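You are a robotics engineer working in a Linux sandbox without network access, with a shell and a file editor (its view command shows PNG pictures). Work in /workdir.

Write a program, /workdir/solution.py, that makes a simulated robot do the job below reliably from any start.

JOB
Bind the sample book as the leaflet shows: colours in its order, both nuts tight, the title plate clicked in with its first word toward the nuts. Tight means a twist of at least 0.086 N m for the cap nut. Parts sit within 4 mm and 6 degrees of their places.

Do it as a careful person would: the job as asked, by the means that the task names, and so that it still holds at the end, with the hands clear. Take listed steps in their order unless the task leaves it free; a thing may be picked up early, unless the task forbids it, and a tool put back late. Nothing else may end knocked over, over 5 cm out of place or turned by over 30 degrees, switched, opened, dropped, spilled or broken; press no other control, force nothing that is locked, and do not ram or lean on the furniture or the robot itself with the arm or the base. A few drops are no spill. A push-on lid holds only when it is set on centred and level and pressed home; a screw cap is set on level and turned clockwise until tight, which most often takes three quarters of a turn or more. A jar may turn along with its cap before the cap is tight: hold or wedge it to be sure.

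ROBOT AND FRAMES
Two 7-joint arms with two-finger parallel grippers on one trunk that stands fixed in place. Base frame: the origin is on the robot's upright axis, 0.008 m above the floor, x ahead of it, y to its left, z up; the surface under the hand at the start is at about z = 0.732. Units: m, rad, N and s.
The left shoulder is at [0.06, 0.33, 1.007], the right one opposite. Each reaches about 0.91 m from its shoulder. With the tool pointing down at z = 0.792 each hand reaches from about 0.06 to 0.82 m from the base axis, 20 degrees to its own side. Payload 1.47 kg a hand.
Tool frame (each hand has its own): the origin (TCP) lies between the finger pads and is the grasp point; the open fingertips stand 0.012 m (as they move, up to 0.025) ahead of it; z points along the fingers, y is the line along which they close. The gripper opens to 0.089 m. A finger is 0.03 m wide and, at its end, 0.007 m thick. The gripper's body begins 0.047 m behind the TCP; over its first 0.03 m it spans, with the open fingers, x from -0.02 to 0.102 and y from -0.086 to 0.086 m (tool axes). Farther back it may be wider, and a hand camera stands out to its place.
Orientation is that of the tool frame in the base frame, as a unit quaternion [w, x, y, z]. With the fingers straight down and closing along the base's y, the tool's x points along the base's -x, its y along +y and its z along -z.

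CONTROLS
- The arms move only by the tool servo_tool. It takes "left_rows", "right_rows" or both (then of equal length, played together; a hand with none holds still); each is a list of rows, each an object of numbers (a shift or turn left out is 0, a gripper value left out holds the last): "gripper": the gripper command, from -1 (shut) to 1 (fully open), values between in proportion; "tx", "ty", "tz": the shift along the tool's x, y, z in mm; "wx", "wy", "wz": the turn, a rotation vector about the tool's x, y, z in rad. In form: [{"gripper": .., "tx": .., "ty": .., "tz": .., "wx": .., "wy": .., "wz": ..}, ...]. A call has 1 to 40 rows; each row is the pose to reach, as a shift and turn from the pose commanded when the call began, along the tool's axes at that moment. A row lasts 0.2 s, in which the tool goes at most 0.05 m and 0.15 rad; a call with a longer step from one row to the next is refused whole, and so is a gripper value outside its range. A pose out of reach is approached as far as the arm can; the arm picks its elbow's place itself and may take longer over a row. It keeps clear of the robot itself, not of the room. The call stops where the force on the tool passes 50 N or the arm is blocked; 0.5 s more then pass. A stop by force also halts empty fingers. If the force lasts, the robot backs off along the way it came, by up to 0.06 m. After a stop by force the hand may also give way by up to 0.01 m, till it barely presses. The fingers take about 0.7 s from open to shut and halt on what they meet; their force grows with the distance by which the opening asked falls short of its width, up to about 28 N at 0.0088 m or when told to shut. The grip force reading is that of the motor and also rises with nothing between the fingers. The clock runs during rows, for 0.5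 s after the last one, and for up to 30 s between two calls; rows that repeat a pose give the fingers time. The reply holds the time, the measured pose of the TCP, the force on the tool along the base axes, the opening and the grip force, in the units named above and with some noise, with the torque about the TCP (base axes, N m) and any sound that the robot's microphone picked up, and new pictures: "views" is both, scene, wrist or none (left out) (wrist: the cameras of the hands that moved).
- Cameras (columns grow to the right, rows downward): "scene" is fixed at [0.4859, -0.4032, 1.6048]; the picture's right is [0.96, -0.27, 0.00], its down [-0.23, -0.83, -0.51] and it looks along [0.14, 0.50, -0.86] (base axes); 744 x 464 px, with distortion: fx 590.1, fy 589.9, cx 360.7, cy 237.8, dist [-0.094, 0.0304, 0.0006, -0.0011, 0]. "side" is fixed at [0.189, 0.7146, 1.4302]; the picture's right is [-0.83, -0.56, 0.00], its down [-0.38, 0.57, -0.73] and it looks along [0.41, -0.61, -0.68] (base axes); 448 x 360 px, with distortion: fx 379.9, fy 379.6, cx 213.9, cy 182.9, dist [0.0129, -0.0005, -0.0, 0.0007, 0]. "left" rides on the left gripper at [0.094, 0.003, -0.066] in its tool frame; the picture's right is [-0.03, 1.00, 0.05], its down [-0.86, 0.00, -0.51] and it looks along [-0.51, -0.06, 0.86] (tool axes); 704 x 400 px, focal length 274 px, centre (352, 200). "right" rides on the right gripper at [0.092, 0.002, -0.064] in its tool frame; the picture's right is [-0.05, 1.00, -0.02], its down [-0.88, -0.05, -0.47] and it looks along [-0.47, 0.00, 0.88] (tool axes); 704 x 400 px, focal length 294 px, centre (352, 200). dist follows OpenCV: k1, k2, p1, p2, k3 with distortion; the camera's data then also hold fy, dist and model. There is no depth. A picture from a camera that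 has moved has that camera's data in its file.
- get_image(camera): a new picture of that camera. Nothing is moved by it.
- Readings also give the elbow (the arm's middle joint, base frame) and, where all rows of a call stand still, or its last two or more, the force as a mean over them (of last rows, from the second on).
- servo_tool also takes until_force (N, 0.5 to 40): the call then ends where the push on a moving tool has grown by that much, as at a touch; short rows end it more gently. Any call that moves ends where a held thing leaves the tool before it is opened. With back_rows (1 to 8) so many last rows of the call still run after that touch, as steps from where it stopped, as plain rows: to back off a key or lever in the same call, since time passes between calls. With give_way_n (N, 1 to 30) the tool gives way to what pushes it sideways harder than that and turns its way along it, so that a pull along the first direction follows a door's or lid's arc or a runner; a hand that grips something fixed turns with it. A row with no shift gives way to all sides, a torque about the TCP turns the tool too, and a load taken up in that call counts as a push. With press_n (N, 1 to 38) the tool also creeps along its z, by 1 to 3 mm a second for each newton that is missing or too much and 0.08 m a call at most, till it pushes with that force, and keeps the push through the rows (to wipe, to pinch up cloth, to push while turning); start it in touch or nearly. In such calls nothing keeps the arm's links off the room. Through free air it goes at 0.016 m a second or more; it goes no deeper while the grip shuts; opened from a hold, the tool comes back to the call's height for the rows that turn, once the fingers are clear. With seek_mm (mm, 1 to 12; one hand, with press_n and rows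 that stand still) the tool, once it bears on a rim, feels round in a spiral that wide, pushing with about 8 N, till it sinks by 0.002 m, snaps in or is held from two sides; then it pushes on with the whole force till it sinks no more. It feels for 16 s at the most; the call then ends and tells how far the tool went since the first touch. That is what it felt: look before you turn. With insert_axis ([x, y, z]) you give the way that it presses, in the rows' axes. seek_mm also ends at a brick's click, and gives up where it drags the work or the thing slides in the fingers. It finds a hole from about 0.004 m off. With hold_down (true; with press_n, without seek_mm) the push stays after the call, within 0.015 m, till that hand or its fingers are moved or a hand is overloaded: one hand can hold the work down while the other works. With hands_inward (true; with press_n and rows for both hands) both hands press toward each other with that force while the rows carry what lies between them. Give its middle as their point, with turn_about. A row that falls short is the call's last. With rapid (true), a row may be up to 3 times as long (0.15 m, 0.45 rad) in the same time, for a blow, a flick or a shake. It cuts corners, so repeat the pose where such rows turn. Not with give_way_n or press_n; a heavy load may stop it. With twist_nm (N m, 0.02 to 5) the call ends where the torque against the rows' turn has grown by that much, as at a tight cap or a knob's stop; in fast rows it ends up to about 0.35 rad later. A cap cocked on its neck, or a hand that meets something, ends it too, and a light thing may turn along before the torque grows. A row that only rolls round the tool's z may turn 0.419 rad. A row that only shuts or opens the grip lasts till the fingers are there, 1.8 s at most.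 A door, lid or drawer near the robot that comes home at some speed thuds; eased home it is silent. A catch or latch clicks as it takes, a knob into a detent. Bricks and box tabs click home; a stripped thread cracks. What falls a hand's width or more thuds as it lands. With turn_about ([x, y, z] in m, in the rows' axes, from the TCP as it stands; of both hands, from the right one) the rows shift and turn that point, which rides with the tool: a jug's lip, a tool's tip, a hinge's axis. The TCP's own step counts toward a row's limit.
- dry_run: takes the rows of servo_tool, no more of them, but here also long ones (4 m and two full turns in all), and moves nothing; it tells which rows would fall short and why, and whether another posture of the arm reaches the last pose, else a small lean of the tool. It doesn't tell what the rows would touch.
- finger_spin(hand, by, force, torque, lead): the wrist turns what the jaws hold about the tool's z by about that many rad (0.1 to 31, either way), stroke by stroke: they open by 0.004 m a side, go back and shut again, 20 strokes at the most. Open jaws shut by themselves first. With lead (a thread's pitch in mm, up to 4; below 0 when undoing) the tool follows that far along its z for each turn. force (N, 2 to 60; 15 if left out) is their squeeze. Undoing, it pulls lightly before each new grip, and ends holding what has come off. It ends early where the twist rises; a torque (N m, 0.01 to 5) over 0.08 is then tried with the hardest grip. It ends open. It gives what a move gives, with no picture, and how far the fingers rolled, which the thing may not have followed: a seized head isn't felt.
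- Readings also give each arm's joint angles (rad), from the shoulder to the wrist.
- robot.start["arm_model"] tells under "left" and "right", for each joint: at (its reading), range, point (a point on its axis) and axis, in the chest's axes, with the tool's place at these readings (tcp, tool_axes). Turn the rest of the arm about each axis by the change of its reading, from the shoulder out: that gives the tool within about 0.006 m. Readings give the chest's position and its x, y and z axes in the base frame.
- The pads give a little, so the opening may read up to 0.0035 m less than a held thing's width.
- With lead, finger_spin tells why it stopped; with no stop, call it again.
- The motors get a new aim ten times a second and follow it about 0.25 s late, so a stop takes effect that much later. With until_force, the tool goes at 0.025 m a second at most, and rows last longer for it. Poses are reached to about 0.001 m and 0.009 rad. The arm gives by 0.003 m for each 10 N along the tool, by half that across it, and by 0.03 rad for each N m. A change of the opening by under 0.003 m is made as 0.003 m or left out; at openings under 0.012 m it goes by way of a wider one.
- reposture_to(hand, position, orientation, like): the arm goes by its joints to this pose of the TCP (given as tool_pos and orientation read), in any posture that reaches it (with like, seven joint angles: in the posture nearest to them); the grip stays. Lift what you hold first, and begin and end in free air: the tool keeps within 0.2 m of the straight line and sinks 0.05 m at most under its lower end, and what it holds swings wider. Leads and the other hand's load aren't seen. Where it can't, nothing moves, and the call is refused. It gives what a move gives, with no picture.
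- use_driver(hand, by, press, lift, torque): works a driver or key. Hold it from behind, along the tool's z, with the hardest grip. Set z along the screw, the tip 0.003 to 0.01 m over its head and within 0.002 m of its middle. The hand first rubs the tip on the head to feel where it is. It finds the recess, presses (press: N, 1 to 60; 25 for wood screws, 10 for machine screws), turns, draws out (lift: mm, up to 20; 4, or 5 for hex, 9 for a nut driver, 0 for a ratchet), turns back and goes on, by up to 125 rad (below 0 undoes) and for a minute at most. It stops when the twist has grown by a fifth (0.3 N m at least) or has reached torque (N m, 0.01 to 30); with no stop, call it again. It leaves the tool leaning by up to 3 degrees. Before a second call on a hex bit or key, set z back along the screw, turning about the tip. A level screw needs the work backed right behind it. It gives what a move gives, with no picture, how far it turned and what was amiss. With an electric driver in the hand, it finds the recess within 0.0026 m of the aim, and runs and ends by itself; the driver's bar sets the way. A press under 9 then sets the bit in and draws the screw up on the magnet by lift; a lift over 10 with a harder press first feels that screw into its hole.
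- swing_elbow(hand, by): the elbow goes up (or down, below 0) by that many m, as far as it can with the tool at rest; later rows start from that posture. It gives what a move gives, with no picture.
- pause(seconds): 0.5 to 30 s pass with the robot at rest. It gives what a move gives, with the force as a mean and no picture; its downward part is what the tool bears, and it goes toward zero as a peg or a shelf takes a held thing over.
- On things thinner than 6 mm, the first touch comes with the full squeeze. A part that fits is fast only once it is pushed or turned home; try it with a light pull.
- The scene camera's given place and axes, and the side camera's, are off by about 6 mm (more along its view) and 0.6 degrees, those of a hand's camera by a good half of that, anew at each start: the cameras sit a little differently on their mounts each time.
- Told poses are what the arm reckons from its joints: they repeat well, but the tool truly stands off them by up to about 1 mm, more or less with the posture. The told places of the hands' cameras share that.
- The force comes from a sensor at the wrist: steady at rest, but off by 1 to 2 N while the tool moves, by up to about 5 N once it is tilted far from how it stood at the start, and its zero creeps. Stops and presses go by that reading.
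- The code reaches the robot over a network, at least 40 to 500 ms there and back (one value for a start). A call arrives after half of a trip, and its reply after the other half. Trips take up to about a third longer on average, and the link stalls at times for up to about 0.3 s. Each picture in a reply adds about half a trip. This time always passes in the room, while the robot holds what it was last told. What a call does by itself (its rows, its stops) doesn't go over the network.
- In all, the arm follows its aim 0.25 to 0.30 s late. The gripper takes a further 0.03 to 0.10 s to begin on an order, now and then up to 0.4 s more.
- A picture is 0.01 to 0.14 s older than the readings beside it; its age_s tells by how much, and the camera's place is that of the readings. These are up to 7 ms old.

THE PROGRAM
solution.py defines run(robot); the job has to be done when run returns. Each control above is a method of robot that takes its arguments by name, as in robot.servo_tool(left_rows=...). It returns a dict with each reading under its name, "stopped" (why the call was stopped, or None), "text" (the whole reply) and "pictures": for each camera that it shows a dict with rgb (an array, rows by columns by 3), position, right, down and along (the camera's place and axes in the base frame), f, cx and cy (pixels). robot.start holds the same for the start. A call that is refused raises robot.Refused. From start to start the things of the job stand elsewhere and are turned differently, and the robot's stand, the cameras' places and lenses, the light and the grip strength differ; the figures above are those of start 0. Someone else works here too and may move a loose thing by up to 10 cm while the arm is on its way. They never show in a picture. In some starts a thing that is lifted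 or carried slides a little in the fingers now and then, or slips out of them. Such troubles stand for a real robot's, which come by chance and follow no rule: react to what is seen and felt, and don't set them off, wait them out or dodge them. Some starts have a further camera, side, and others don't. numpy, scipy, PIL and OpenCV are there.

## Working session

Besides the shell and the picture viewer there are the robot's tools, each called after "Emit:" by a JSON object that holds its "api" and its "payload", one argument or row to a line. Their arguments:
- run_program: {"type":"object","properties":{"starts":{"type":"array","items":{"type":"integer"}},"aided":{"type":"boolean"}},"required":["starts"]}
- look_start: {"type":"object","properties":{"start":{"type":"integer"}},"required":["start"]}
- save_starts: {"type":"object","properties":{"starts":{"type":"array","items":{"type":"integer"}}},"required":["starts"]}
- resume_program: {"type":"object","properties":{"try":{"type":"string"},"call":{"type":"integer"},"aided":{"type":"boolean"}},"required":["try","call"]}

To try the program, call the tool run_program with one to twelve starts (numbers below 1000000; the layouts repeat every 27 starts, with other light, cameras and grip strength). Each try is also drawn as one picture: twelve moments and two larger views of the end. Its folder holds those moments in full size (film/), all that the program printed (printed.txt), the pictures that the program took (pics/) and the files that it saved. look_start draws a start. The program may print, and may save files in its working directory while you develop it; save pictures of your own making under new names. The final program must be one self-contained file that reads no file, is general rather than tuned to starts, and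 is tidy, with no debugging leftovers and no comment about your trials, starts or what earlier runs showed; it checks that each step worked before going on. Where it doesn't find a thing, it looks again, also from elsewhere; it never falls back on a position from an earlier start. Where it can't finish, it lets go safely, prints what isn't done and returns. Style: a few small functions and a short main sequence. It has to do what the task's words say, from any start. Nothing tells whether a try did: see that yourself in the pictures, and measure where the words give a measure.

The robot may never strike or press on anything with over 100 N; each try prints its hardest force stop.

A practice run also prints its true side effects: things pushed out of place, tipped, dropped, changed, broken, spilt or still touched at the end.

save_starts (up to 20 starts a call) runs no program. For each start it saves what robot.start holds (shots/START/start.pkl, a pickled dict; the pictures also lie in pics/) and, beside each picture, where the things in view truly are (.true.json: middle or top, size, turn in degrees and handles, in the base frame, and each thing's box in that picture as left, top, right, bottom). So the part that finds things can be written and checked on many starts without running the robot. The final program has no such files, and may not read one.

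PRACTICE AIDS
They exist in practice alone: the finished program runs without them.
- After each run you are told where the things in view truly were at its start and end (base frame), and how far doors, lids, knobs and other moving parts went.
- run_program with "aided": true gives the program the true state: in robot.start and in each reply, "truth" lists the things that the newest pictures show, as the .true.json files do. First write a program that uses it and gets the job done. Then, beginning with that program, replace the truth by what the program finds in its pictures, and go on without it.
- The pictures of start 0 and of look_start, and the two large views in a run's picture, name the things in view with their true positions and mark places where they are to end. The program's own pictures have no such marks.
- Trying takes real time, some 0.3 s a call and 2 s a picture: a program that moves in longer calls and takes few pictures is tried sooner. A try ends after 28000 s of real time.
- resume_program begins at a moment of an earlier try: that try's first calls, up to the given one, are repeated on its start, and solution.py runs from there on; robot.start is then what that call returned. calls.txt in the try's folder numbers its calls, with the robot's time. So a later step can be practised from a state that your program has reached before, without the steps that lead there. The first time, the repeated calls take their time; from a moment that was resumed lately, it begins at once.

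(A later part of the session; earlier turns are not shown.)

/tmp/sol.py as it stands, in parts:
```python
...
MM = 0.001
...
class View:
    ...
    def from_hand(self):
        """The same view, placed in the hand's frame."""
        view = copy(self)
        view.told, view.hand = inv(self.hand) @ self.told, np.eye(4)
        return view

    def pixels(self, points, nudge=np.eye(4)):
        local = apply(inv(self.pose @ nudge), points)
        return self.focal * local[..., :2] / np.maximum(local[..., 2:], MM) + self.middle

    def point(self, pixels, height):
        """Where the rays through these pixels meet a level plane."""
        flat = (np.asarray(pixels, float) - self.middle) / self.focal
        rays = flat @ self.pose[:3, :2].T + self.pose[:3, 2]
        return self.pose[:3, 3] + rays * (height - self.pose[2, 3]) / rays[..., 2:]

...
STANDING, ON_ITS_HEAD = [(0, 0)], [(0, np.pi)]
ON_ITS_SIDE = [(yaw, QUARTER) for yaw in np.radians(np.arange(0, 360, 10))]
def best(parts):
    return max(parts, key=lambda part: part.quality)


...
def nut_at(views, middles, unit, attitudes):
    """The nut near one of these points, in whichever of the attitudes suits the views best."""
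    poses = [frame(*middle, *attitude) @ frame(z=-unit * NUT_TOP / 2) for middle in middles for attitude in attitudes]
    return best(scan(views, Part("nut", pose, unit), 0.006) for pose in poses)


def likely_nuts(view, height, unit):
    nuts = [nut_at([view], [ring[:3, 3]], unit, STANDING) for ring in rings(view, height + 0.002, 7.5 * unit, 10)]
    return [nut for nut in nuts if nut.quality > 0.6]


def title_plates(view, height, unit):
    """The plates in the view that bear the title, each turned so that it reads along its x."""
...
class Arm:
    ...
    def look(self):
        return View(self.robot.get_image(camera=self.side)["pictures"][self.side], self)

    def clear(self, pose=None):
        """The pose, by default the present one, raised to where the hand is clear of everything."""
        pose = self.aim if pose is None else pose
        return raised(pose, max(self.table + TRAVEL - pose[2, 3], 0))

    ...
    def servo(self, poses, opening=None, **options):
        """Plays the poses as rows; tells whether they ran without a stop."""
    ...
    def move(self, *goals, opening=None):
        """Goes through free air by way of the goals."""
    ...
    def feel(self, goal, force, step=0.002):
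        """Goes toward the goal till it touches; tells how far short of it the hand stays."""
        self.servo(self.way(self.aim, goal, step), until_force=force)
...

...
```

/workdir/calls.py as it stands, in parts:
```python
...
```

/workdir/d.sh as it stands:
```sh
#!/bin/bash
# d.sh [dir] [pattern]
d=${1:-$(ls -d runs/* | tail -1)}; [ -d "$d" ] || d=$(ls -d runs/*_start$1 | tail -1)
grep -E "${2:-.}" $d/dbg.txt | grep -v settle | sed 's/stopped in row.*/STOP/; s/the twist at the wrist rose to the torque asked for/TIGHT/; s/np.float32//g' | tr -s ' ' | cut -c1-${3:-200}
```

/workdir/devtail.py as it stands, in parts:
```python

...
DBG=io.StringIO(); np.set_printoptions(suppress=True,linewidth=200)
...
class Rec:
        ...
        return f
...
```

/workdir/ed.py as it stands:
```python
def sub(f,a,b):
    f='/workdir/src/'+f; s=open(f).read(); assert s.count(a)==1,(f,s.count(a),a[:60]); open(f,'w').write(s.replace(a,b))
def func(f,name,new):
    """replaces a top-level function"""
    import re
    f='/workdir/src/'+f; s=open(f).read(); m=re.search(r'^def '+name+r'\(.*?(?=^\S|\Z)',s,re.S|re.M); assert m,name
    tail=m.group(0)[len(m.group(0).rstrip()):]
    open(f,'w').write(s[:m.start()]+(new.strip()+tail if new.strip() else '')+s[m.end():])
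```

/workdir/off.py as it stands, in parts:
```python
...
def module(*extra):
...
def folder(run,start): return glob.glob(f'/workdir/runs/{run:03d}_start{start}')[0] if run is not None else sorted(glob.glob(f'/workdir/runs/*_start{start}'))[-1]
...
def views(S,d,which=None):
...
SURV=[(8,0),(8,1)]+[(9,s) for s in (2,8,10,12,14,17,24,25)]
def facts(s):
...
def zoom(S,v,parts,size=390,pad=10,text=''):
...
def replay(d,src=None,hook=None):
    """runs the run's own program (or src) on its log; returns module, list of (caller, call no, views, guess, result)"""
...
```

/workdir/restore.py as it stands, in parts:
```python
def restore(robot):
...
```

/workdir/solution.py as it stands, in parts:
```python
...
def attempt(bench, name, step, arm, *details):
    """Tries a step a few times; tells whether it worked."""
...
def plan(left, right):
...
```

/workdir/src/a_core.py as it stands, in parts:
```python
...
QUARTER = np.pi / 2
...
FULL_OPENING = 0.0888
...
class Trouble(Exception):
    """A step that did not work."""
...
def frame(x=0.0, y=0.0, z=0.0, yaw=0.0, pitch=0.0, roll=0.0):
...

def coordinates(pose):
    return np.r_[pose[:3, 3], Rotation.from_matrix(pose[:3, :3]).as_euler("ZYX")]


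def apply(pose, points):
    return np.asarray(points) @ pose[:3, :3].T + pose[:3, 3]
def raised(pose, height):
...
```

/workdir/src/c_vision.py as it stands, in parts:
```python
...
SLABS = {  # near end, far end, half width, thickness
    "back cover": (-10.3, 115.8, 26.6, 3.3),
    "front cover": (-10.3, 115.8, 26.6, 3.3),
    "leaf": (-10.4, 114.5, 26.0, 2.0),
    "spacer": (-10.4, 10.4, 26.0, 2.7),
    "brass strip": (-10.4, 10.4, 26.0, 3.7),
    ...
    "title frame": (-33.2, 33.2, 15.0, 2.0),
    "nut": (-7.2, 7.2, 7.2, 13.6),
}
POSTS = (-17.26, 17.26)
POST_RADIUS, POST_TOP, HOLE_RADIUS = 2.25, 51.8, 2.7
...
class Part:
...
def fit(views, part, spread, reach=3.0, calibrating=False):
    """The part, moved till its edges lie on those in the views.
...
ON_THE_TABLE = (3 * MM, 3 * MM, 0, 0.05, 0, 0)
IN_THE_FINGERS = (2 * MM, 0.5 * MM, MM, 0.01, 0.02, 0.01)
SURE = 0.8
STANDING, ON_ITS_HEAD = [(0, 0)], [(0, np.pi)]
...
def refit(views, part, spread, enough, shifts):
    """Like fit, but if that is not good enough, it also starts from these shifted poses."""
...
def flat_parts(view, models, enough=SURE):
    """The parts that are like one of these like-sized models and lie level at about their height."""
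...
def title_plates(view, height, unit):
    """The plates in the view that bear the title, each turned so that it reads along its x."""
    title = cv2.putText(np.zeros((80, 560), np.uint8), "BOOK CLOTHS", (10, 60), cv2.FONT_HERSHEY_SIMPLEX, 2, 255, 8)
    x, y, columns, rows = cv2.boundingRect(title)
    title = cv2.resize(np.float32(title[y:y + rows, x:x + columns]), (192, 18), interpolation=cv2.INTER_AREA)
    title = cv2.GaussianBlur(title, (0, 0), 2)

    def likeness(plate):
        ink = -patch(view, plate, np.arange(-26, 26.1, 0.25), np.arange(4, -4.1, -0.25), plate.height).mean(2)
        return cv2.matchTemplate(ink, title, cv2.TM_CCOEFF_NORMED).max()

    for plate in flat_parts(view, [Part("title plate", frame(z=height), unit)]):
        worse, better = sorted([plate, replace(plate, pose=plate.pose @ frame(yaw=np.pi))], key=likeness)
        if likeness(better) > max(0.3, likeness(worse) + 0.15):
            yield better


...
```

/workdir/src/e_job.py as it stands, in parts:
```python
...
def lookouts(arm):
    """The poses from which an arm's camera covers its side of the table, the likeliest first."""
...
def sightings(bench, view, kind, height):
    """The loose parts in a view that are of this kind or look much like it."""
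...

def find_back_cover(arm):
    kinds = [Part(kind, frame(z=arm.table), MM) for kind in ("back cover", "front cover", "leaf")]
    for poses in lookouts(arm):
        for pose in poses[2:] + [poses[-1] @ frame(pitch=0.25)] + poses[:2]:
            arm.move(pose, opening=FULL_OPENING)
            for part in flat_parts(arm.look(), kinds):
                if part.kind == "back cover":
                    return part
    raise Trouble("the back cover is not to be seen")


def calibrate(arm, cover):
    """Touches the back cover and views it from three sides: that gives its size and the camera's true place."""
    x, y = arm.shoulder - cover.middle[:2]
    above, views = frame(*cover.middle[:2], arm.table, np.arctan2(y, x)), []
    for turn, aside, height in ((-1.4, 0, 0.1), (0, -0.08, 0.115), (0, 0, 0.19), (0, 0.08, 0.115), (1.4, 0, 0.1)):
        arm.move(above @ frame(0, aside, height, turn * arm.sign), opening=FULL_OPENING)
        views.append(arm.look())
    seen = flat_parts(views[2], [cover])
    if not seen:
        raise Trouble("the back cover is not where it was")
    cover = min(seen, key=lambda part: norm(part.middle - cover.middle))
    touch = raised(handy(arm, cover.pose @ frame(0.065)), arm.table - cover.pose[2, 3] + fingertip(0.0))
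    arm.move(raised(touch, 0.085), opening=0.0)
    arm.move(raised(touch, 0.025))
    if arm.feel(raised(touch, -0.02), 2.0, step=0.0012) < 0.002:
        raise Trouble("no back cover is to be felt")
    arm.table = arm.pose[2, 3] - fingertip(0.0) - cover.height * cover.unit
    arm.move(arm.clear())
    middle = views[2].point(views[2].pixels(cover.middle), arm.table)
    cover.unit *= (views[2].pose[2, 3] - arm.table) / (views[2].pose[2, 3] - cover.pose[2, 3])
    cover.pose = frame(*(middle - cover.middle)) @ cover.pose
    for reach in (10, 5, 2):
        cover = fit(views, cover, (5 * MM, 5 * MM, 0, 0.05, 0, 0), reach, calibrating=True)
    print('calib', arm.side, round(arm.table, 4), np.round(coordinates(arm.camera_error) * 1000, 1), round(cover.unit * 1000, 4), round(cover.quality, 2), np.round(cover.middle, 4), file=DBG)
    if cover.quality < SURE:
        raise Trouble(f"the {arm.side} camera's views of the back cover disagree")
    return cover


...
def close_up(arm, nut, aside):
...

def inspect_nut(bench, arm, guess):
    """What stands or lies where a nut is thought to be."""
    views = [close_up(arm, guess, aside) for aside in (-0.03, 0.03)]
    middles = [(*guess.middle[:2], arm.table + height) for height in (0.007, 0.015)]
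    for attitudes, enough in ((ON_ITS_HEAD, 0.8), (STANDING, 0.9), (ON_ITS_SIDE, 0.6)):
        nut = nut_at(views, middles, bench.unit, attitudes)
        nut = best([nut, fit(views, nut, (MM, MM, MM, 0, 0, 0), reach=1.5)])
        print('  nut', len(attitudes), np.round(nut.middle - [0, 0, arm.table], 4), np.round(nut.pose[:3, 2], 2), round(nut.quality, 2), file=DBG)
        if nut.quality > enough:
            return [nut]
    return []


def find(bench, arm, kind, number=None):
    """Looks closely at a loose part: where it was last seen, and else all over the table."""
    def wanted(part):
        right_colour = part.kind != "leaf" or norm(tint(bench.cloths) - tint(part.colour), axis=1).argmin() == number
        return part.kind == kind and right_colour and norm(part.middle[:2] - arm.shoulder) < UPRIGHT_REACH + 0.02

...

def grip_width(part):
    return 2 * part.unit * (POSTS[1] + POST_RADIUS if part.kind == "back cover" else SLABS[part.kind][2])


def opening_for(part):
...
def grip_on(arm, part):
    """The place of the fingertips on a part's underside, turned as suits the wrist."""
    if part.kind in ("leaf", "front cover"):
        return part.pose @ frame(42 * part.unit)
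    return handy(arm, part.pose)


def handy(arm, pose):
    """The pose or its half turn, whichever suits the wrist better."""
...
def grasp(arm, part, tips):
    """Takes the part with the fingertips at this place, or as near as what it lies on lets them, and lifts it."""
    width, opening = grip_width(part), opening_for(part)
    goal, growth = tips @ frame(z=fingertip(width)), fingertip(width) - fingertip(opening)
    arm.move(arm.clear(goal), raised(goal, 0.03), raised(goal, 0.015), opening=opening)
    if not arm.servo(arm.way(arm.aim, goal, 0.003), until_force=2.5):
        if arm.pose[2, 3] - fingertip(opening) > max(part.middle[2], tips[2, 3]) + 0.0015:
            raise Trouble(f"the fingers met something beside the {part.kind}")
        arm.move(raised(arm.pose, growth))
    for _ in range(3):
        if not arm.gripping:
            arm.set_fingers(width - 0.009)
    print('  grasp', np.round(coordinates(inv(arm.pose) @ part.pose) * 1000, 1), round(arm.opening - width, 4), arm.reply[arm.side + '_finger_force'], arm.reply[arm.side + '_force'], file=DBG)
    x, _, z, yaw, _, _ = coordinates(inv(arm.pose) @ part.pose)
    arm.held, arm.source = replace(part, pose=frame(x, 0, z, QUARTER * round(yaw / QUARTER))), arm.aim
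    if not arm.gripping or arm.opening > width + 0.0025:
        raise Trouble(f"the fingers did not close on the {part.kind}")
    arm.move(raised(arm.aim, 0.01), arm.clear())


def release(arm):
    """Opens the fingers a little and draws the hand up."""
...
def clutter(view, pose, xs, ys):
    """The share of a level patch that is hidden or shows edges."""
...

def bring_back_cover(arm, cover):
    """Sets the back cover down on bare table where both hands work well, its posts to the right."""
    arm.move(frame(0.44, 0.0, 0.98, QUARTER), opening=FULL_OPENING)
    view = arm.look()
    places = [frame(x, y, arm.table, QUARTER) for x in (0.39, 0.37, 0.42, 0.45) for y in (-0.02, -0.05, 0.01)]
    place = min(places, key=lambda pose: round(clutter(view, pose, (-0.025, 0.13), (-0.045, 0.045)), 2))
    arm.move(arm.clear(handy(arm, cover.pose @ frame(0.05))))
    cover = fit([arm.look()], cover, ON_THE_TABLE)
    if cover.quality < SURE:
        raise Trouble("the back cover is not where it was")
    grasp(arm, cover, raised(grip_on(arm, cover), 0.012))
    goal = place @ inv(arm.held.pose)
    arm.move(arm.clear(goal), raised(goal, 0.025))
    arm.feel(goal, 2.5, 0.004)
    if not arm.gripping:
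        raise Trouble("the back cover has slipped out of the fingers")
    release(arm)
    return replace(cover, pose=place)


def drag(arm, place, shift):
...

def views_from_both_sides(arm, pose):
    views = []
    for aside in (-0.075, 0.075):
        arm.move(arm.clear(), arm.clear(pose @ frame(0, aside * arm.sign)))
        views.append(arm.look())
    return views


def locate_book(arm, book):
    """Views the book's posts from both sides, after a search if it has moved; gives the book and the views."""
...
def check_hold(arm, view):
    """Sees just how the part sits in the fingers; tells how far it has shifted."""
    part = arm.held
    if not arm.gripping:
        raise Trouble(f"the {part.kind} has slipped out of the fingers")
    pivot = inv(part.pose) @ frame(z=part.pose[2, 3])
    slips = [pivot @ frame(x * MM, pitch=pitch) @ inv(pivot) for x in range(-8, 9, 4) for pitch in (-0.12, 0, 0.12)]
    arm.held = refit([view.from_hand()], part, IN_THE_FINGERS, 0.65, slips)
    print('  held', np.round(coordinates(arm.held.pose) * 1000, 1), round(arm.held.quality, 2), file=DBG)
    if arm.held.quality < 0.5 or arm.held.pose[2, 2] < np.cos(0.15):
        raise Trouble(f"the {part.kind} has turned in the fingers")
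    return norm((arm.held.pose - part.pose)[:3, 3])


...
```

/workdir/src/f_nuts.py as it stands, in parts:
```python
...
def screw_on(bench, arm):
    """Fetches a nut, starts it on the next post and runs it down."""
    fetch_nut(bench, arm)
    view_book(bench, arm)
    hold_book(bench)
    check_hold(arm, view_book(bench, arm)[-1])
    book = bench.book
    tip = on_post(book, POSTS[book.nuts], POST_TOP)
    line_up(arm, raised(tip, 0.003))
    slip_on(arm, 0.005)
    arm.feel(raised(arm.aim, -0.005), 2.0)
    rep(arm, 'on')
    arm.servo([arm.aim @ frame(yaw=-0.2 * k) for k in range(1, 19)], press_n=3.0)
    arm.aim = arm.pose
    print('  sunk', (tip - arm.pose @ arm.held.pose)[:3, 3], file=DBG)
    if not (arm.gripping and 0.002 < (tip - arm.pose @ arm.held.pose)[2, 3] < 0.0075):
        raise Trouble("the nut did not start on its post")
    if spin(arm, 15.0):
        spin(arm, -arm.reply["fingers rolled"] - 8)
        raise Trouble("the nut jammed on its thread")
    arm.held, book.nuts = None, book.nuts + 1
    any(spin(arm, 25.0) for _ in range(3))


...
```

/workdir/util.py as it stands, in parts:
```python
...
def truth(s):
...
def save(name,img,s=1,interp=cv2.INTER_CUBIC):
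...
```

```bash
cd /workdir && ./d.sh 24 '==|!!|nut|spin|sunk' 150 | tail -75
```

```text
== reading the leaflet 0.0 1
== back cover 13.2 8
!! back cover: the left arm fell short (STOP
== back cover 57.9 37
== finding the leaves 108.0 66
== finding the spacers 11.5 77
== leaf 1 126.4 106
== spacer 1 182.0 129
== leaf 2 221.0 151
== spacer 2 256.8 170
== leaf 3 284.6 191
== spacer 3 318.5 211
== leaf 4 347.2 234
== spacer 4 418.3 256
== leaf 5 421.2 278
== spacer 5 456.2 300
== leaf 6 490.3 323
== spacer 6 556.7 346
== leaf 7 559.6 368
!! leaf 7: the left arm fell short (STOP
== leaf 7 614.4 376
== spacer 7 594.2 409
== front cover 661.5 428
== brass strip 686.1 448
== pushing back the leaves' board 713.7 473
== pushing back the spacers' board 750.8 473
== first nut 765.5 480
 nut 1 [ 0.5675 -0.0939 0.0152] [ 0. 0. -1.] 0.36
 nut 1 [ 0.5703 -0.0909 0.0143] [0. 0. 1.] 0.98
found nut None [ 0.5703 -0.0909 0.7646] 0.0 0.98
 sunk [-0.00063373 0.00292991 0.00437323]
spin 14.992 [404.4, -16.0, 827.4, 2382.4, 101.4, 43.6] [0.4, 1.2, 0.1] 0.01 0.0248 0.1 
spin 15.533 [401.7, -17.2, 829.1, 2565.5, 94.9, 59.6] [0.3, 1.3, -0.1] 0.01 0.0244 0.1 
spin 0.035 [401.8, -17.5, 829.4, 2343.6, 101.4, 39.8] [0.3, 1.5, 0.0] 0.01 0.0244 0.1 TIGHT
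== second nut 964.5 521
 nut 1 [ 0.4846 -0.2192 0.015 ] [ 0. 0. -1.] 0.42
 nut 1 [ 0.4851 -0.2205 0.0066] [0. 0. 1.] 0.72
 nut 36 [ 0.4865 -0.2202 0.0146] [-1. 0. 0.] 0.59
 nut 1 [ 0.4855 -0.2208 0.0071] [ 0. 0. -1.] 0.41
 nut 1 [ 0.4851 -0.2206 0.0067] [0. 0. 1.] 0.72
 nut 36 [ 0.4852 -0.2212 0.0069] [-1. 0. 0.] 0.72
found nut None [ 0.4852 -0.2212 0.7572] 180.0 0.72
!! second nut: the fingers did not close on the nut 544
== second nut 1004.5 547
 nut 1 [ 0.555 -0.1499 0.0151] [ 0. 0. -1.] 0.13
 nut 1 [ 0.5526 -0.1408 0.015 ] [0. 0. 1.] 0.11
 nut 36 [ 0.5539 -0.151 0.0151] [ 0.17 -0.98 0. ] 0.23
 nut 1 [ 0.4835 -0.2204 0.007 ] [ 0. 0. -1.] 0.39
 nut 1 [ 0.4851 -0.2207 0.0067] [0. 0. 1.] 0.75
 nut 36 [ 0.4853 -0.2213 0.0071] [-1. 0. 0.] 0.75
found nut None [ 0.4853 -0.2213 0.7574] 180.0 0.75
!! second nut: the fingers did not close on the nut 573
== second nut 1040.3 574
 nut 1 [ 0.5551 -0.1501 0.0149] [ 0. 0. -1.] 0.1
 nut 1 [ 0.554 -0.1409 0.015 ] [0. 0. 1.] 0.11
 nut 36 [ 0.5541 -0.1498 0.015 ] [-1. 0. 0.] 0.19
 nut 1 [ 0.458 -0.3112 0.0071] [ 0. 0. -1.] 0.39
 nut 1 [ 0.4585 -0.312 0.0068] [0. 0. 1.] 0.69
 nut 36 [ 0.4589 -0.3116 0.0069] [ 0.5 -0.87 0. ] 0.71
found nut None [ 0.4589 -0.3116 0.7572] -60.0 0.71
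!! second nut: the fingers did not close on the nut 598
== second nut 1082.0 601
 nut 1 [ 0.458 -0.3116 0.007 ] [ 0. 0. -1.] 0.39
 nut 1 [ 0.4586 -0.3119 0.0069] [0. 0. 1.] 0.69
 nut 36 [ 0.4588 -0.3115 0.0068] [ 0.5 -0.87 0. ] 0.63
found nut None [ 0.4588 -0.3115 0.7571] -60.0 0.63
!! second nut: the fingers did not close on the nut 620
```

```bash
cd /workdir && cp -r src bak/src_032 && tail -n 12 runs/032_start24/printed.txt; ls runs/032_start24; python - <<'E'
from util import truth
import numpy as np
D=[]
for s in range(27):
    b=[t for t in truth(s) if t['name']=='back cover'][0]; c=np.array(b['centre'][:2]); D.append((s,round(float(np.linalg.norm(c-[0.06,0.33])),3),b['yaw'],b['size'][0]))
print(D)
E
cat > /tmp/tc.py <<'E'
from off import *
np.set_printoptions(suppress=True,linewidth=200,precision=2)
S=module(); MM=0.001
for r,s in SURV:
    z,u=facts(s); u*=MM
    print(s,[np.round(p.colour,2).tolist() for v in views(S,folder(r,s),[6,7,8,9])[6:10] for p in S.title_plates(v,z+0.01,u)])
E
PYTHONPATH=. python /tmp/tc.py | sed -E 's/(\.[0-9]{2})[0-9]+/\1/g'
```

```text
back cover: the left arm fell short (stopped in row 3 (left hand): the held thing left the tool; the commanded pose is now the measured one)
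leaf 7: the left arm fell short (stopped in row 23 (left hand): the held thing left the tool; the commanded pose is now the measured one)
solution.py:1021: UserWarning: Gimbal lock detected. Setting third angle to zero since it is not possible to uniquely determine all angles.
  nut = find(bench, arm, "nut")
second nut: the fingers did not close on the nut
second nut: the fingers did not close on the nut
second nut: the fingers did not close on the nut
second nut: the fingers did not close on the nut
Not done: second nut, tightening the nuts, title plate
calls.txt
dbg.txt
film
film.png
log.pkl
pics
printed.txt
solution.py
[(0, 0.622, 173.0, 0.127), (1, 0.577, 142.0, 0.128), (2, 0.538, 98.0, 0.125), (3, 0.646, 95.0, 0.128), (4, 0.684, 63.0, 0.132), (5, 0.594, -20.0, 0.13), (6, 0.613, 161.0, 0.132), (7, 0.544, 20.0, 0.122), (8, 0.616, -49.0, 0.126), (9, 0.557, -137.0, 0.122), (10, 0.671, 141.0, 0.131), (11, 0.65, -103.0, 0.123), (12, 0.586, -36.0, 0.123), (13, 0.629, -51.0, 0.122), (14, 0.701, 9.0, 0.128), (15, 0.599, 83.0, 0.126), (16, 0.6, -153.0, 0.127), (17, 0.661, -3.0, 0.124), (18, 0.579, 15.0, 0.122), (19, 0.582, 17.0, 0.126), (20, 0.599, -106.0, 0.13), (21, 0.695, 2.0, 0.123), (22, 0.56, -7.0, 0.124), (23, 0.54, -11.0, 0.123), (24, 0.551, 155.0, 0.13), (25, 0.678, 166.0, 0.126), (26, 0.578, 25.0, 0.123)]Traceback (most recent call last):
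  File "/tmp/tc.py", line 1, in <module>
    from off import *
  File "/workdir/off.py", line 2, in <module>
    import glob, pickle, types, numpy as np, cv2, sys, time
ModuleNotFoundError: No module named 'cv2'
```

```bash
cd /workdir && python - <<'E'
from util import truth
import numpy as np
for s in range(27,40):
    a,b=[[t for t in truth(k) if t['name']=='back cover'][0] for k in (s,s-27)]
    print(s,np.round(np.subtract(a['centre'],b['centre']),3),a['yaw']-b['yaw'],a['size'][0],b['size'][0],end=' | ')
E
cp /tmp/tc.py tc.py; python tc.py | sed -E 's/(\.[0-9]{2})[0-9]+/\1/g'; cat reach.py | head -30
```

```text
27 [0. 0. 0.] 0.0 0.127 0.127 | 28 [0. 0. 0.] 0.0 0.128 0.128 | 29 [0. 0. 0.] 0.0 0.125 0.125 | 30 [0. 0. 0.] 0.0 0.128 0.128 | 31 [0. 0. 0.] 0.0 0.132 0.132 | 32 [0. 0. 0.] 0.0 0.13 0.13 | 33 [0. 0. 0.] 0.0 0.132 0.132 | 34 [0. 0. 0.] 0.0 0.122 0.122 | 35 [0. 0. 0.] 0.0 0.126 0.126 | 36 [0. 0. 0.] 0.0 0.122 0.122 | 37 [0. 0. 0.] 0.0 0.131 0.131 | 38 [0. 0. 0.] 0.0 0.123 0.123 | 39 [0. 0. 0.] 0.0 0.123 0.123 | 0 [[0.95, 0.98, 0.93], [0.98, 1.0, 0.91], [0.89, 0.88, 0.68]]
1 [[0.93, 0.87, 0.75], [0.88, 0.79, 0.62], [0.99, 0.89, 0.75]]
2 [[1.0, 1.0, 0.99], [1.0, 0.99, 0.86]]
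8 [[0.92, 0.95, 0.95], [0.79, 0.81, 0.76], [0.88, 0.91, 0.86]]
10 [[0.94, 0.93, 0.83], [1.0, 1.0, 0.87]]
12 [[1.0, 0.89, 0.74], [0.91, 0.75, 0.56], [0.92, 0.76, 0.58]]
14 [[0.93, 0.87, 0.79], [0.87, 0.79, 0.64]]
17 [[0.81, 0.86, 0.83]]
24 [[0.88, 0.88, 0.74], [0.75, 0.72, 0.56]]
25 [[1.0, 1.0, 1.0], [1.0, 1.0, 0.93]]
from util import *
from scipy.spatial.transform import Rotation as Rot
def need(p,z,sh):
    # least shoulder-wrist distance for TCP p and tool axis z
    c=p-z*0.247-sh; a=c@z; r=np.linalg.norm(c-a*z)
    return np.hypot(a,r-0.076)
for s in range(27):
    for t in truth(s):
        if t['name']=='back cover': continue
        sp=t['name']=='spacer'
        sh=np.array([0.06,-0.33 if sp else 0.33,1.007]); c=np.array(t['centre'])
        d=np.linalg.norm((c-sh)[:2])
        if d<0.712: continue
        y=np.radians(t['yaw']+(90 if sp else 0)); u=np.array([np.cos(y),np.sin(y),0]); v=np.array([-u[1],u[0],0]); rad=(c-sh)*[1,1,0]/d
        if u@rad<0:u=-u
        if v@rad<0:v=-v
        best=None
        for roll in range(0,40):
            for pitch in range(0,41,5):
                z=np.cos(np.radians(pitch))*(np.array([0,0,-1])*np.cos(np.radians(roll))+v*np.sin(np.radians(roll)))+u*np.sin(np.radians(pitch))
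                if need(c-u*(0 if sp else 0.03)-z*0.015,z,sh)<0.638: best=(roll,pitch);break
            if best:break
        if not sp or best[1]>10 or best[0]: print(s,t['name'][:6],c[:2],round(d,3),'phi',round(np.degrees(np.arcsin(u@rad))),best)
```

```bash
cd /workdir && python - <<'E'
from ed import *
func('a_core.py','coordinates','''
def coordinates(pose):
    yaw, roll = np.arctan2(pose[1, 0], pose[0, 0]), np.arctan2(pose[2, 1], pose[2, 2])
    return np.r_[pose[:3, 3], yaw, np.arctan2(-pose[2, 0], norm(pose[:2, 0])), roll]
''')
sub('c_vision.py','"nut": (-7.2, 7.2, 7.2, 13.6),','"nut": (-7.6, 7.6, 7.6, 13.6),')
sub('c_vision.py','if likeness(better) > max(0.3, likeness(worse) + 0.15):','if plate.colour.mean() > 0.55 and likeness(better) > max(0.3, likeness(worse) + 0.15):')
func('e_job.py','find_back_cover','''
def find_back_cover(arm):
    for poses in lookouts(arm):
        for pose in poses[2:] + [poses[-1] @ frame(pitch=0.25)] + poses[:2]:
            arm.move(pose, opening=FULL_OPENING)
            view = arm.look()
            for unit in (1.0 * MM, 1.04 * MM, 0.96 * MM):
                models = [Part(kind, frame(z=arm.table), unit) for kind in LONG_PARTS]
                for part in flat_parts(view, models):
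                    if part.kind == "back cover":
                        return part
    raise Trouble("the back cover is not to be seen")
''')
sub('c_vision.py','POSTS = (-17.26','LONG_PARTS = ("back cover", "front cover", "leaf")\nPOSTS = (-17.26')
func('e_job.py','grip_width','''
def grip_width(part):
    return 2 * part.unit * SLABS[part.kind][2]
''')
sub('e_job.py','''    return handy(arm, part.pose)

''','''    return handy(arm, part.pose @ frame(50 * part.unit if part.kind == "back cover" else 0))

''')
sub('e_job.py','touch = raised(handy(arm, cover.pose @ frame(0.065)),','touch = raised(grip_on(arm, cover),')
sub('e_job.py','arm.opening > width + 0.0025','arm.opening > width + 0.0035')
func('e_job.py','bring_back_cover','''
def bring_back_cover(arm, cover):
    """Sets the back cover down on bare table where both hands work well, its posts to the right."""
    arm.move(frame(0.44, 0.0, 0.98, QUARTER), opening=FULL_OPENING)
    view = arm.look()
    places = [frame(x, y, arm.table, QUARTER) for x in (0.39, 0.37, 0.42, 0.45) for y in (-0.02, -0.05, 0.01)]
    place = min(places, key=lambda pose: round(clutter(view, pose, (-0.025, 0.13), (-0.045, 0.045)), 2))
    arm.move(arm.clear(grip_on(arm, cover)))
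    cover = fit([arm.look()], cover, ON_THE_TABLE)
    if cover.quality < SURE:
        raise Trouble("the back cover is not where it was")
    grasp(arm, cover, raised(grip_on(arm, cover), -0.0035))
    goal = place @ inv(arm.held.pose)
    arm.move(arm.clear(goal), raised(goal, 0.015))
    arm.feel(raised(goal, 0.002), 2.5, 0.003)
    if not arm.gripping:
        raise Trouble("the back cover has slipped out of the fingers")
    release(arm)
    return replace(cover, pose=place)
''')
func('e_job.py','views_from_both_sides','''
def views_from_both_sides(arm, pose):
    """Two views of a place on the book; the one from the robot's side keeps well within the table's edge."""
    views = []
    for aside in (-0.07, 0.045):
        arm.move(arm.clear(), arm.clear(pose @ frame(0, aside * arm.sign)))
        views.append(arm.look())
    return views
''')
sub('e_job.py','''    slips = [pivot @ frame(x * MM, pitch=pitch) @ inv(pivot) for x in range(-8, 9, 4) for pitch in (-0.12, 0, 0.12)]
    arm.held = refit([view.from_hand()], part, IN_THE_FINGERS, 0.65, slips)
''','''    pitches, spread = ([0], NUT_IN_THE_FINGERS) if part.kind == "nut" else ([-0.12, 0, 0.12], IN_THE_FINGERS)
    slips = [pivot @ frame(x * MM, pitch=pitch) @ inv(pivot) for x in range(-8, 9, 4) for pitch in pitches]
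    arm.held = refit([view.from_hand()], part, spread, 0.65, slips)
''')
sub('c_vision.py','SURE = 0.8','NUT_IN_THE_FINGERS = (2 * MM, 0.5 * MM, MM, 0, 0, 0)\nSURE = 0.8')
sub('f_nuts.py','''    arm.servo([arm.aim @ frame(yaw=-0.2 * k) for k in range(1, 19)], press_n=3.0)''','''    arm.servo([arm.aim @ frame(yaw=-0.2 * k) for k in range(1, 19)], press_n=3.0)''')
E
cat t2.py; python calls.py 24 495 545 | cut -c1-170
```

```text
def run(robot):
    bench,left,right=restore(robot); left.aim=left.pose; right.aim=right.pose
    bench.book.pose=frame(0.388,-0.017,0.7414,1.52); bench.book.nuts=2
    attempt(bench,'title',click_in_title,right)
495 servo r 783.7 6 {'until_force': 2.5} [0.5702, -0.0912, 0.7851] [0.4, 1.3, 0.2] 0.0224 0.1  
496 servo r 784.9 2  [0.5701, -0.0912, 0.7849] [0.4, 1.2, 0.3] 0.0152 26.4  
497 servo r 786.4 5  [0.5702, -0.0908, 0.8649] [0.5, 1.3, 0.1] 0.0152 25.9  
498 servo r 788.2 6  [0.4666, -0.0531, 0.8647] [0.5, 0.9, -0.1] 0.0152 26.2  
499 get_image right
500 servo r 790.2 7  [0.3164, -0.059, 0.8648] [0.5, 1.4, 0.0] 0.0152 26.5  
501 get_image right
502 servo l 795.8 21  [0.3837, 0.1126, 0.8654] [0.5, -0.2, 0.2] 0.0 23.1  
503 servo l 797.0 3  [0.3838, 0.112, 0.8319] [0.5, 0.0, 0.3] 0.0 22.8  
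504 servo l 800.4 16 {'until_force': 2.0} [0.3841, 0.1124, 0.8096] [0.7, 0.2, 1.3] 0.0 22.3 stopped in row 14 (left hand): the force on the tool changed 
505 servo l 801.5 3  [0.3841, 0.1123, 0.8088] [-0.7, 0.7, 5.7] 0.0 22.8  
506 servo r 803.5 7  [0.4668, -0.0537, 0.8646] [0.2, 1.1, 0.1] 0.0152 26.6  
507 get_image right
508 servo r 805.5 7  [0.3165, -0.059, 0.8642] [0.5, 1.3, 0.1] 0.0152 26.5  
509 get_image right
510 servo r 808.4 9  [0.4068, -0.0153, 0.8334] [0.3, 1.5, -0.1] 0.0152 26.4  
511 servo r 810.0 5  [0.4067, -0.0149, 0.8338] [0.4, 1.5, 0.0] 0.0152 26.2  
512 get_image right
513 servo r 811.6 4 {'until_force': 1.5} [0.4067, -0.0148, 0.8274] [0.3, 1.6, -1.4] 0.0152 26.2  
514 servo r 812.7 3 {'until_force': 2.0} [0.4067, -0.0148, 0.8273] [0.1, 1.2, 0.3] 0.0152 26.4 stopped in row 3 (right hand): the force on the tool changed 
515 servo r 816.8 18 {'press_n': 3.0} [0.4069, -0.0143, 0.8261] [-0.2, 2.6, 2.6] 0.0156 26.6  
516 finge r 876.8 0 {'by': 15.0, 'lead': 0.8, 'torque': 0.11} [0.4044, -0.016, 0.8274] [0.4, 1.2, 0.1] 0.0248 0.1  
517 finge r 948.5 0 {'by': 25.0, 'lead': 0.8, 'torque': 0.11} [0.4017, -0.0172, 0.8291] [0.3, 1.3, -0.1] 0.0244 0.1  
518 finge r 959.8 0 {'by': 25.0, 'lead': 0.8, 'torque': 0.11} [0.4018, -0.0175, 0.8294] [0.3, 1.5, 0.0] 0.0244 0.1 the twist at the wrist rose to the torque asked for 
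519 servo r 964.5 21  [0.5518, -0.2989, 0.9198] [0.1, 1.3, 0.0] 0.0244 0.1  
520 servo l 969.5 22  [0.5511, 0.2999, 0.9213] [0.0, -0.2, 0.4] 0.0 22.7  
521 servo r 972.0 7  [0.4581, -0.2763, 0.8354] [0.2, 1.3, 0.1] 0.0888 0.1  
522 get_image right
523 servo r 973.9 6  [0.519, -0.2768, 0.8357] [0.3, 1.3, 0.2] 0.0888 0.0  
524 get_image right
525 servo r 976.6 6  [0.5999, -0.2707, 0.9198] [0.2, 1.4, -0.1] 0.0888 0.0  
526 get_image right
527 servo r 978.5 6  [0.6001, -0.1801, 0.9196] [0.2, 1.2, -0.1] 0.0888 0.0  
528 get_image right
529 servo r 980.5 6  [0.6001, -0.0896, 0.9196] [0.5, 1.4, 0.0] 0.0888 0.1  
530 get_image right
531 servo r 982.5 6  [0.6002, -0.0002, 0.9198] [0.4, 1.1, -0.1] 0.0888 0.1  
532 get_image right
533 servo r 985.7 12  [0.458, -0.2766, 0.8353] [0.3, 1.2, 0.0] 0.0888 0.1  
534 get_image right
535 servo r 987.5 6  [0.5181, -0.2758, 0.8353] [0.2, 1.2, 0.2] 0.0888 0.1  
536 get_image right
537 servo r 990.1 5  [0.485, -0.2819, 0.8351] [0.2, 1.3, 0.0] 0.0888 0.0  
538 get_image right
539 servo r 992.1 6  [0.42, -0.2503, 0.9195] [0.1, 1.3, -0.1] 0.0888 0.1  
540 get_image right
541 servo r 995.7 15  [0.476, -0.2182, 0.792] [0.4, 1.5, -0.1] 0.0227 0.0  
542 servo r 997.5 6 {'until_force': 2.5} [0.4758, -0.2179, 0.7776] [0.5, 1.6, 0.1] 0.0227 0.1  
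543 servo r 998.7 2  [0.4758, -0.2179, 0.7775] [0.5, 1.4, 0.0] 0.0179 28.0  
544 servo r 999.8 2  [0.4758, -0.2179, 0.7775] [0.5, 1.5, 0.1] 0.0237 0.1  
```

```bash
cd /workdir && python - <<'E'
from ed import *
sub('e_job.py','arm.feel(raised(goal, 0.002), 2.5, 0.003)','arm.feel(raised(goal, MM), 2.5, 0.003)')
func('e_job.py','inspect_nut','''
def inspect_nut(bench, arm, guess):
    """What stands or lies where a nut is thought to be."""
    views = [close_up(arm, guess, -0.03)]
    near = [nut for nut in sightings(bench, views[0], "nut", arm.table + 0.01) if norm(nut.middle - guess.middle) < 0.025]
    if not near:
        return []
    guess = best(near)
    views.append(close_up(arm, guess, 0.03))
    middles = [views[0].point(views[0].pixels(guess.middle), arm.table + height) for height in (0.007, 0.015)]
    for attitudes, enough in ((ON_ITS_HEAD, 0.8), (STANDING, 0.9), (ON_ITS_SIDE, 0.55)):
        nut = nut_at(views, middles, bench.unit, attitudes)
        nut = best([nut, fit(views, nut, (MM, MM, MM, 0, 0, 0), reach=1.5)])
        print('  nut', len(attitudes), np.round(nut.middle - [0, 0, arm.table], 4), np.round(nut.pose[:3, 2], 2), round(nut.quality, 2), file=DBG)
        if nut.quality > enough:
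            return [nut]
    return []
''')
E
cat > nt.py <<'E'
from off import *
np.set_printoptions(suppress=True,linewidth=200,precision=4)
import io
S=module(); S.DBG=sys.stdout; MM=0.001; ims=[]
for st in (24,0):
    R,F=replay(folder(32,st))
    seen=set()
    for names,i,vs,g,o in F:
        if names.startswith('inspect_nut') and i not in seen:
            seen.add(i); v=vs[0]; v.__class__=S.View; vs[1].__class__=S.View
            t=time.time(); N=S.likely_nuts(v,v.arm.table+0.01,g.unit)
            print(st,i,g.middle,[(np.round((n.middle-g.middle)*1000).tolist(),round(float(n.quality),2)) for n in N],round(time.time()-t,1))
            ims+=[zoom(S,w,[g],size=130,pad=25,text=str(i)) for w in vs]
save('a',tile(ims,10))
E
python nt.py 2>&1 | cut -c1-250
```

```text
Traceback (most recent call last):
  File "/workdir/nt.py", line 1, in <module>
    from off import *
  File "/workdir/off.py", line 4, in <module>
    import util
  File "/workdir/util.py", line 23, in <module>
    from scipy.spatial.transform import Rotation as Rot
  File "scipy/spatial/_ckdtree.pyx", line 11, in init scipy.spatial._ckdtree
  File "/workdir/nt.py", line 4, in <module>
    S=module(); S.DBG=sys.stdout; MM=0.001; ims=[]
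      ^^^^^^
NameError: name 'module' is not defined
```

View /workdir/v/a.png

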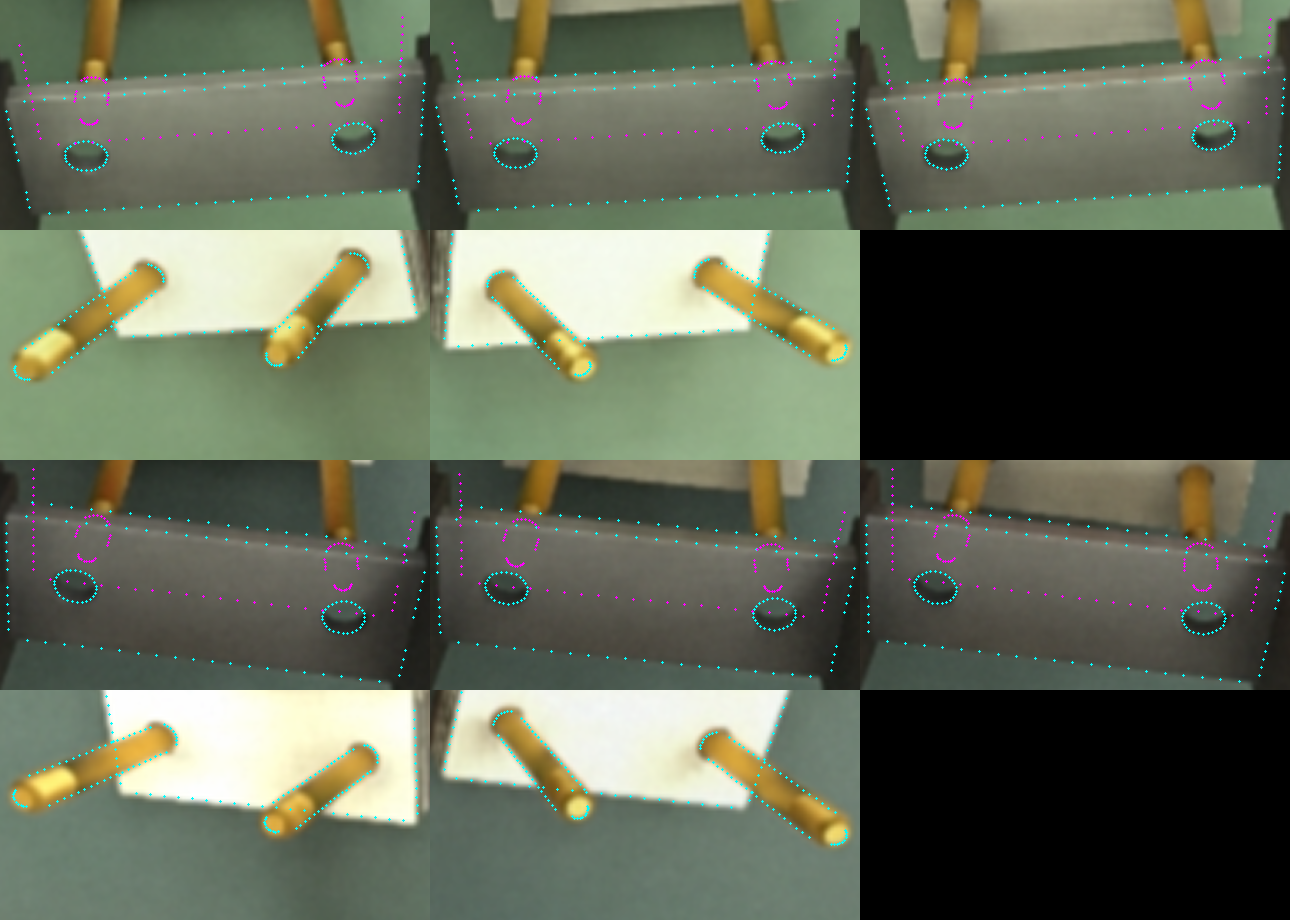

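```bash
cd /workdir && mv nt.py nutt2.py && rm -rf __pycache__/nt.* && python nutt2.py 2>&1 | tail -30 | cut -c1-250
```

```text
/workdir/runs/032_start24/solution.py:1021: UserWarning: Gimbal lock detected. Setting third angle to zero since it is not possible to uniquely determine all angles.
  nut = find(bench, arm, "nut")
back cover: the left arm fell short (stopped in row 3 (left hand): the held thing left the tool; the commanded pose is now the measured one)
leaf 7: the left arm fell short (stopped in row 23 (left hand): the held thing left the tool; the commanded pose is now the measured one)
second nut: the fingers did not close on the nut
second nut: the fingers did not close on the nut
second nut: the fingers did not close on the nut
second nut: the fingers did not close on the nut
Not done: second nut, tightening the nuts, title plate
24 491 [ 0.5676 -0.0937  0.7653] [([3.0, 2.0, -3.0], 0.96), ([-81.0, -120.0, -3.0], 0.68)] 0.1
24 524 [ 0.4846 -0.2192  0.7653] [([-1.0, -0.0, -3.0], 0.76)] 0.1
24 536 [ 0.4853 -0.2208  0.7573] [([-1.0, 1.0, 5.0], 0.75)] 0.1
24 550 [ 0.5546 -0.1498  0.7653] [([-67.0, -66.0, -3.0], 0.73)] 0.1
24 562 [ 0.4835 -0.2204  0.7573] [([1.0, 1.0, 5.0], 0.76)] 0.1
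24 577 [ 0.5551 -0.1498  0.7653] [] 0.1
24 589 [ 0.458  -0.3109  0.7573] [([-1.0, 0.0, 5.0], 0.78)] 0.1
24 612 [ 0.458  -0.3116  0.7573] [([-2.0, -0.0, 5.0], 0.74)] 0.0
first nut: the right arm fell short (stopped in row 7 (right hand): the held thing left the tool; the commanded pose is now the measured one)
second nut: the right arm fell short (out of reach)
title plate: the fingers did not close on the title plate
title plate: the fingers did not close on the title plate
title plate: the fingers did not close on the title plate
title plate: the fingers did not close on the title plate
Not done: title plate
0 441 [ 0.567  -0.0471  0.748 ] [([3.0, 3.0, -3.0], 0.96), ([-28.0, -63.0, -3.0], 0.81)] 0.1
0 455 [ 0.5364 -0.1119  0.748 ] [([3.0, 3.0, -3.0], 0.96)] 0.1
0 487 [ 0.749  -0.2014  0.748 ] [] 0.1
0 499 [ 0.3353 -0.0467  0.74  ] [([-19.0, -3.0, 5.0], 0.97)] 0.1
0 507 [ 0.3589 -0.0345  0.74  ] [([-41.0, -15.0, 5.0], 0.95)] 0.1
0 519 [ 0.3194 -0.0499  0.748 ] [([-3.0, -0.0, -3.0], 0.92)] 0.1
```

View /workdir/v/a.png

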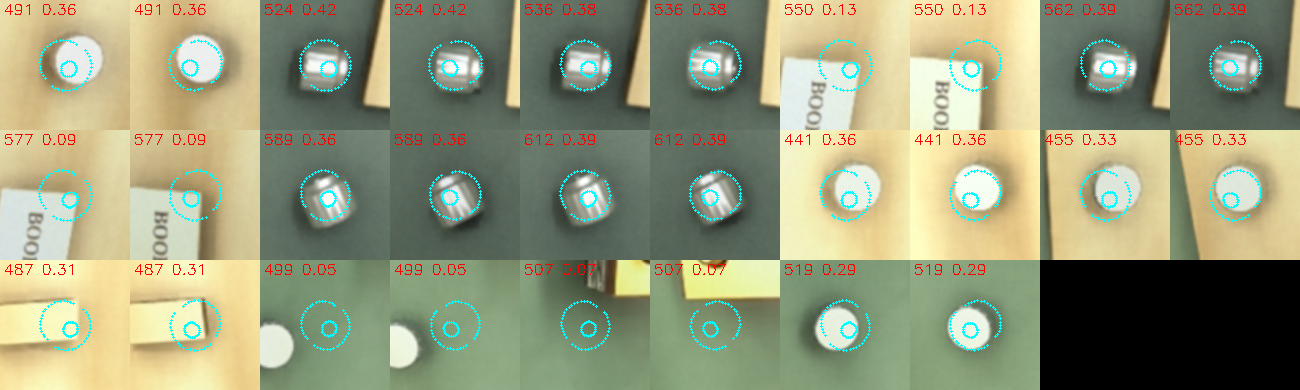

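```bash
cd /workdir && python state.py runs/032_start24 479 > restore.py 2>/dev/null; cat > t2.py <<'E'

def run(robot):
    bench,left,right=restore(robot); left.aim=left.pose; right.aim=right.pose
    for st in plan(left,right)[-4:]:
        if not attempt(bench,*st): break
E
cat src/*.py restore.py t2.py devtail.py > solution.py; python calls.py 24 476 481 | cut -c1-120
```

```text
476 servo r 760.1 7 {'press_n': 12.0} [0.677, -0.1278, 0.7815] [-1.9, 2.0, 11.7] 0.0 22.0  
477 servo r 761.8 5  [0.6754, -0.1294, 0.813] [0.2, 1.3, 0.0] 0.0 22.8  
478 servo r 763.2 4  [0.675, -0.1303, 0.8652] [0.3, 1.2, 0.1] 0.0 22.7  
479 servo r 765.5 9  [0.5489, -0.3002, 0.9189] [0.5, 1.2, 0.4] 0.0 22.5  
480 servo r 767.7 5  [0.5994, -0.2702, 0.9193] [0.5, 1.0, -0.1] 0.0888 0.0  
```

Emit:
{"api": "resume_program", "payload": {
  "try": "032_start24",
  "call": 479
}}

```text
start 24: the program ran to its end; ended at 1138 s after 146 calls; force stops 0; side effects: none; picture: runs/033_start24/film.png
truly, at the start (base frame, m): back cover middle [0.576, 0.136, 0.777], turned 155.0 degrees; green sample leaf middle [0.579, 0.452, 0.77], turned 71.0 degrees; spacer middle [0.631, -0.046, 0.767], turned -118.0 degrees; red sample leaf middle [0.716, 0.281, 0.77], turned 92.0 degrees; spacer middle [0.632, -0.1, 0.767], turned 98.0 degrees; blue sample leaf middle [0.476, 0.315, 0.77], turned 78.0 degrees; spacer middle [0.635, -0.158, 0.767], turned -105.0 degrees; yellow sample leaf middle [0.639, 0.296, 0.77], turned -97.0 degrees; spacer middle [0.635, -0.21, 0.767], turned 72.0 degrees; purple sample leaf middle [0.563, 0.306, 0.77], turned 80.0 degrees; spacer middle [0.714, -0.052, 0.767], turned 70.0 degrees; orange sample leaf middle [0.504, 0.464, 0.77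], turned 62.0 degrees; spacer middle [0.721, -0.1, 0.767], turned -113.0 degrees; black sample leaf middle [0.737, 0.434, 0.77], turned -95.0 degrees; spacer middle [0.719, -0.156, 0.767], turned 68.0 degrees; front cover middle [0.66, 0.442, 0.77], turned 81.0 degrees
truly, at the end (base frame, m): back cover middle [0.387, 0.035, 0.776], turned 89.0 degrees; green sample leaf middle [0.387, 0.034, 0.756], turned 89.0 degrees; spacer middle [0.386, -0.019, 0.772], turned -91.0 degrees; red sample leaf middle [0.387, 0.035, 0.761], turned 89.0 degrees; spacer middle [0.386, -0.019, 0.757], turned 89.0 degrees; blue sample leaf middle [0.387, 0.034, 0.766], turned 89.0 degrees; spacer middle [0.386, -0.019, 0.786], turned -91.0 degrees; yellow sample leaf middle [0.387, 0.035, 0.771], turned 89.0 degrees; spacer middle [0.385, -0.019, 0.767], turned 89.0 degrees; purple sample leaf middle [0.387, 0.034, 0.777], turned 89.0 degrees; spacer middle [0.386, -0.019, 0.762], turned 89.0 degrees; orange sample leaf middle [0.387, 0.034, 0.782], turned 89.0 degrees; spacer middle [0.386, -0.019, 0.776], turned -91.0 degrees; black sample leaf middle [0.387, 0.034, 0.787], turned 89.0 degrees; spacer middle [0.386, -0.019, 0.781], turned 89.0 degrees; front cover middle [0.387, 0.035, 0.793], turned 89.0 degrees
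second nut: the right arm fell short (stopped in row 21 (right hand): the arm was blocked (forearm on something outside); the commanded pose is now the measured one)
second nut: the fingers did not close on the nut
second nut: the right arm fell short (stopped in row 21 (right hand): the arm was blocked (forearm on something outside); the commanded pose is now the measured one)
second nut: the right arm fell short (stopped in row 27 (right hand): the arm was blocked (forearm on something outside); the commanded pose is now the measured one)
```

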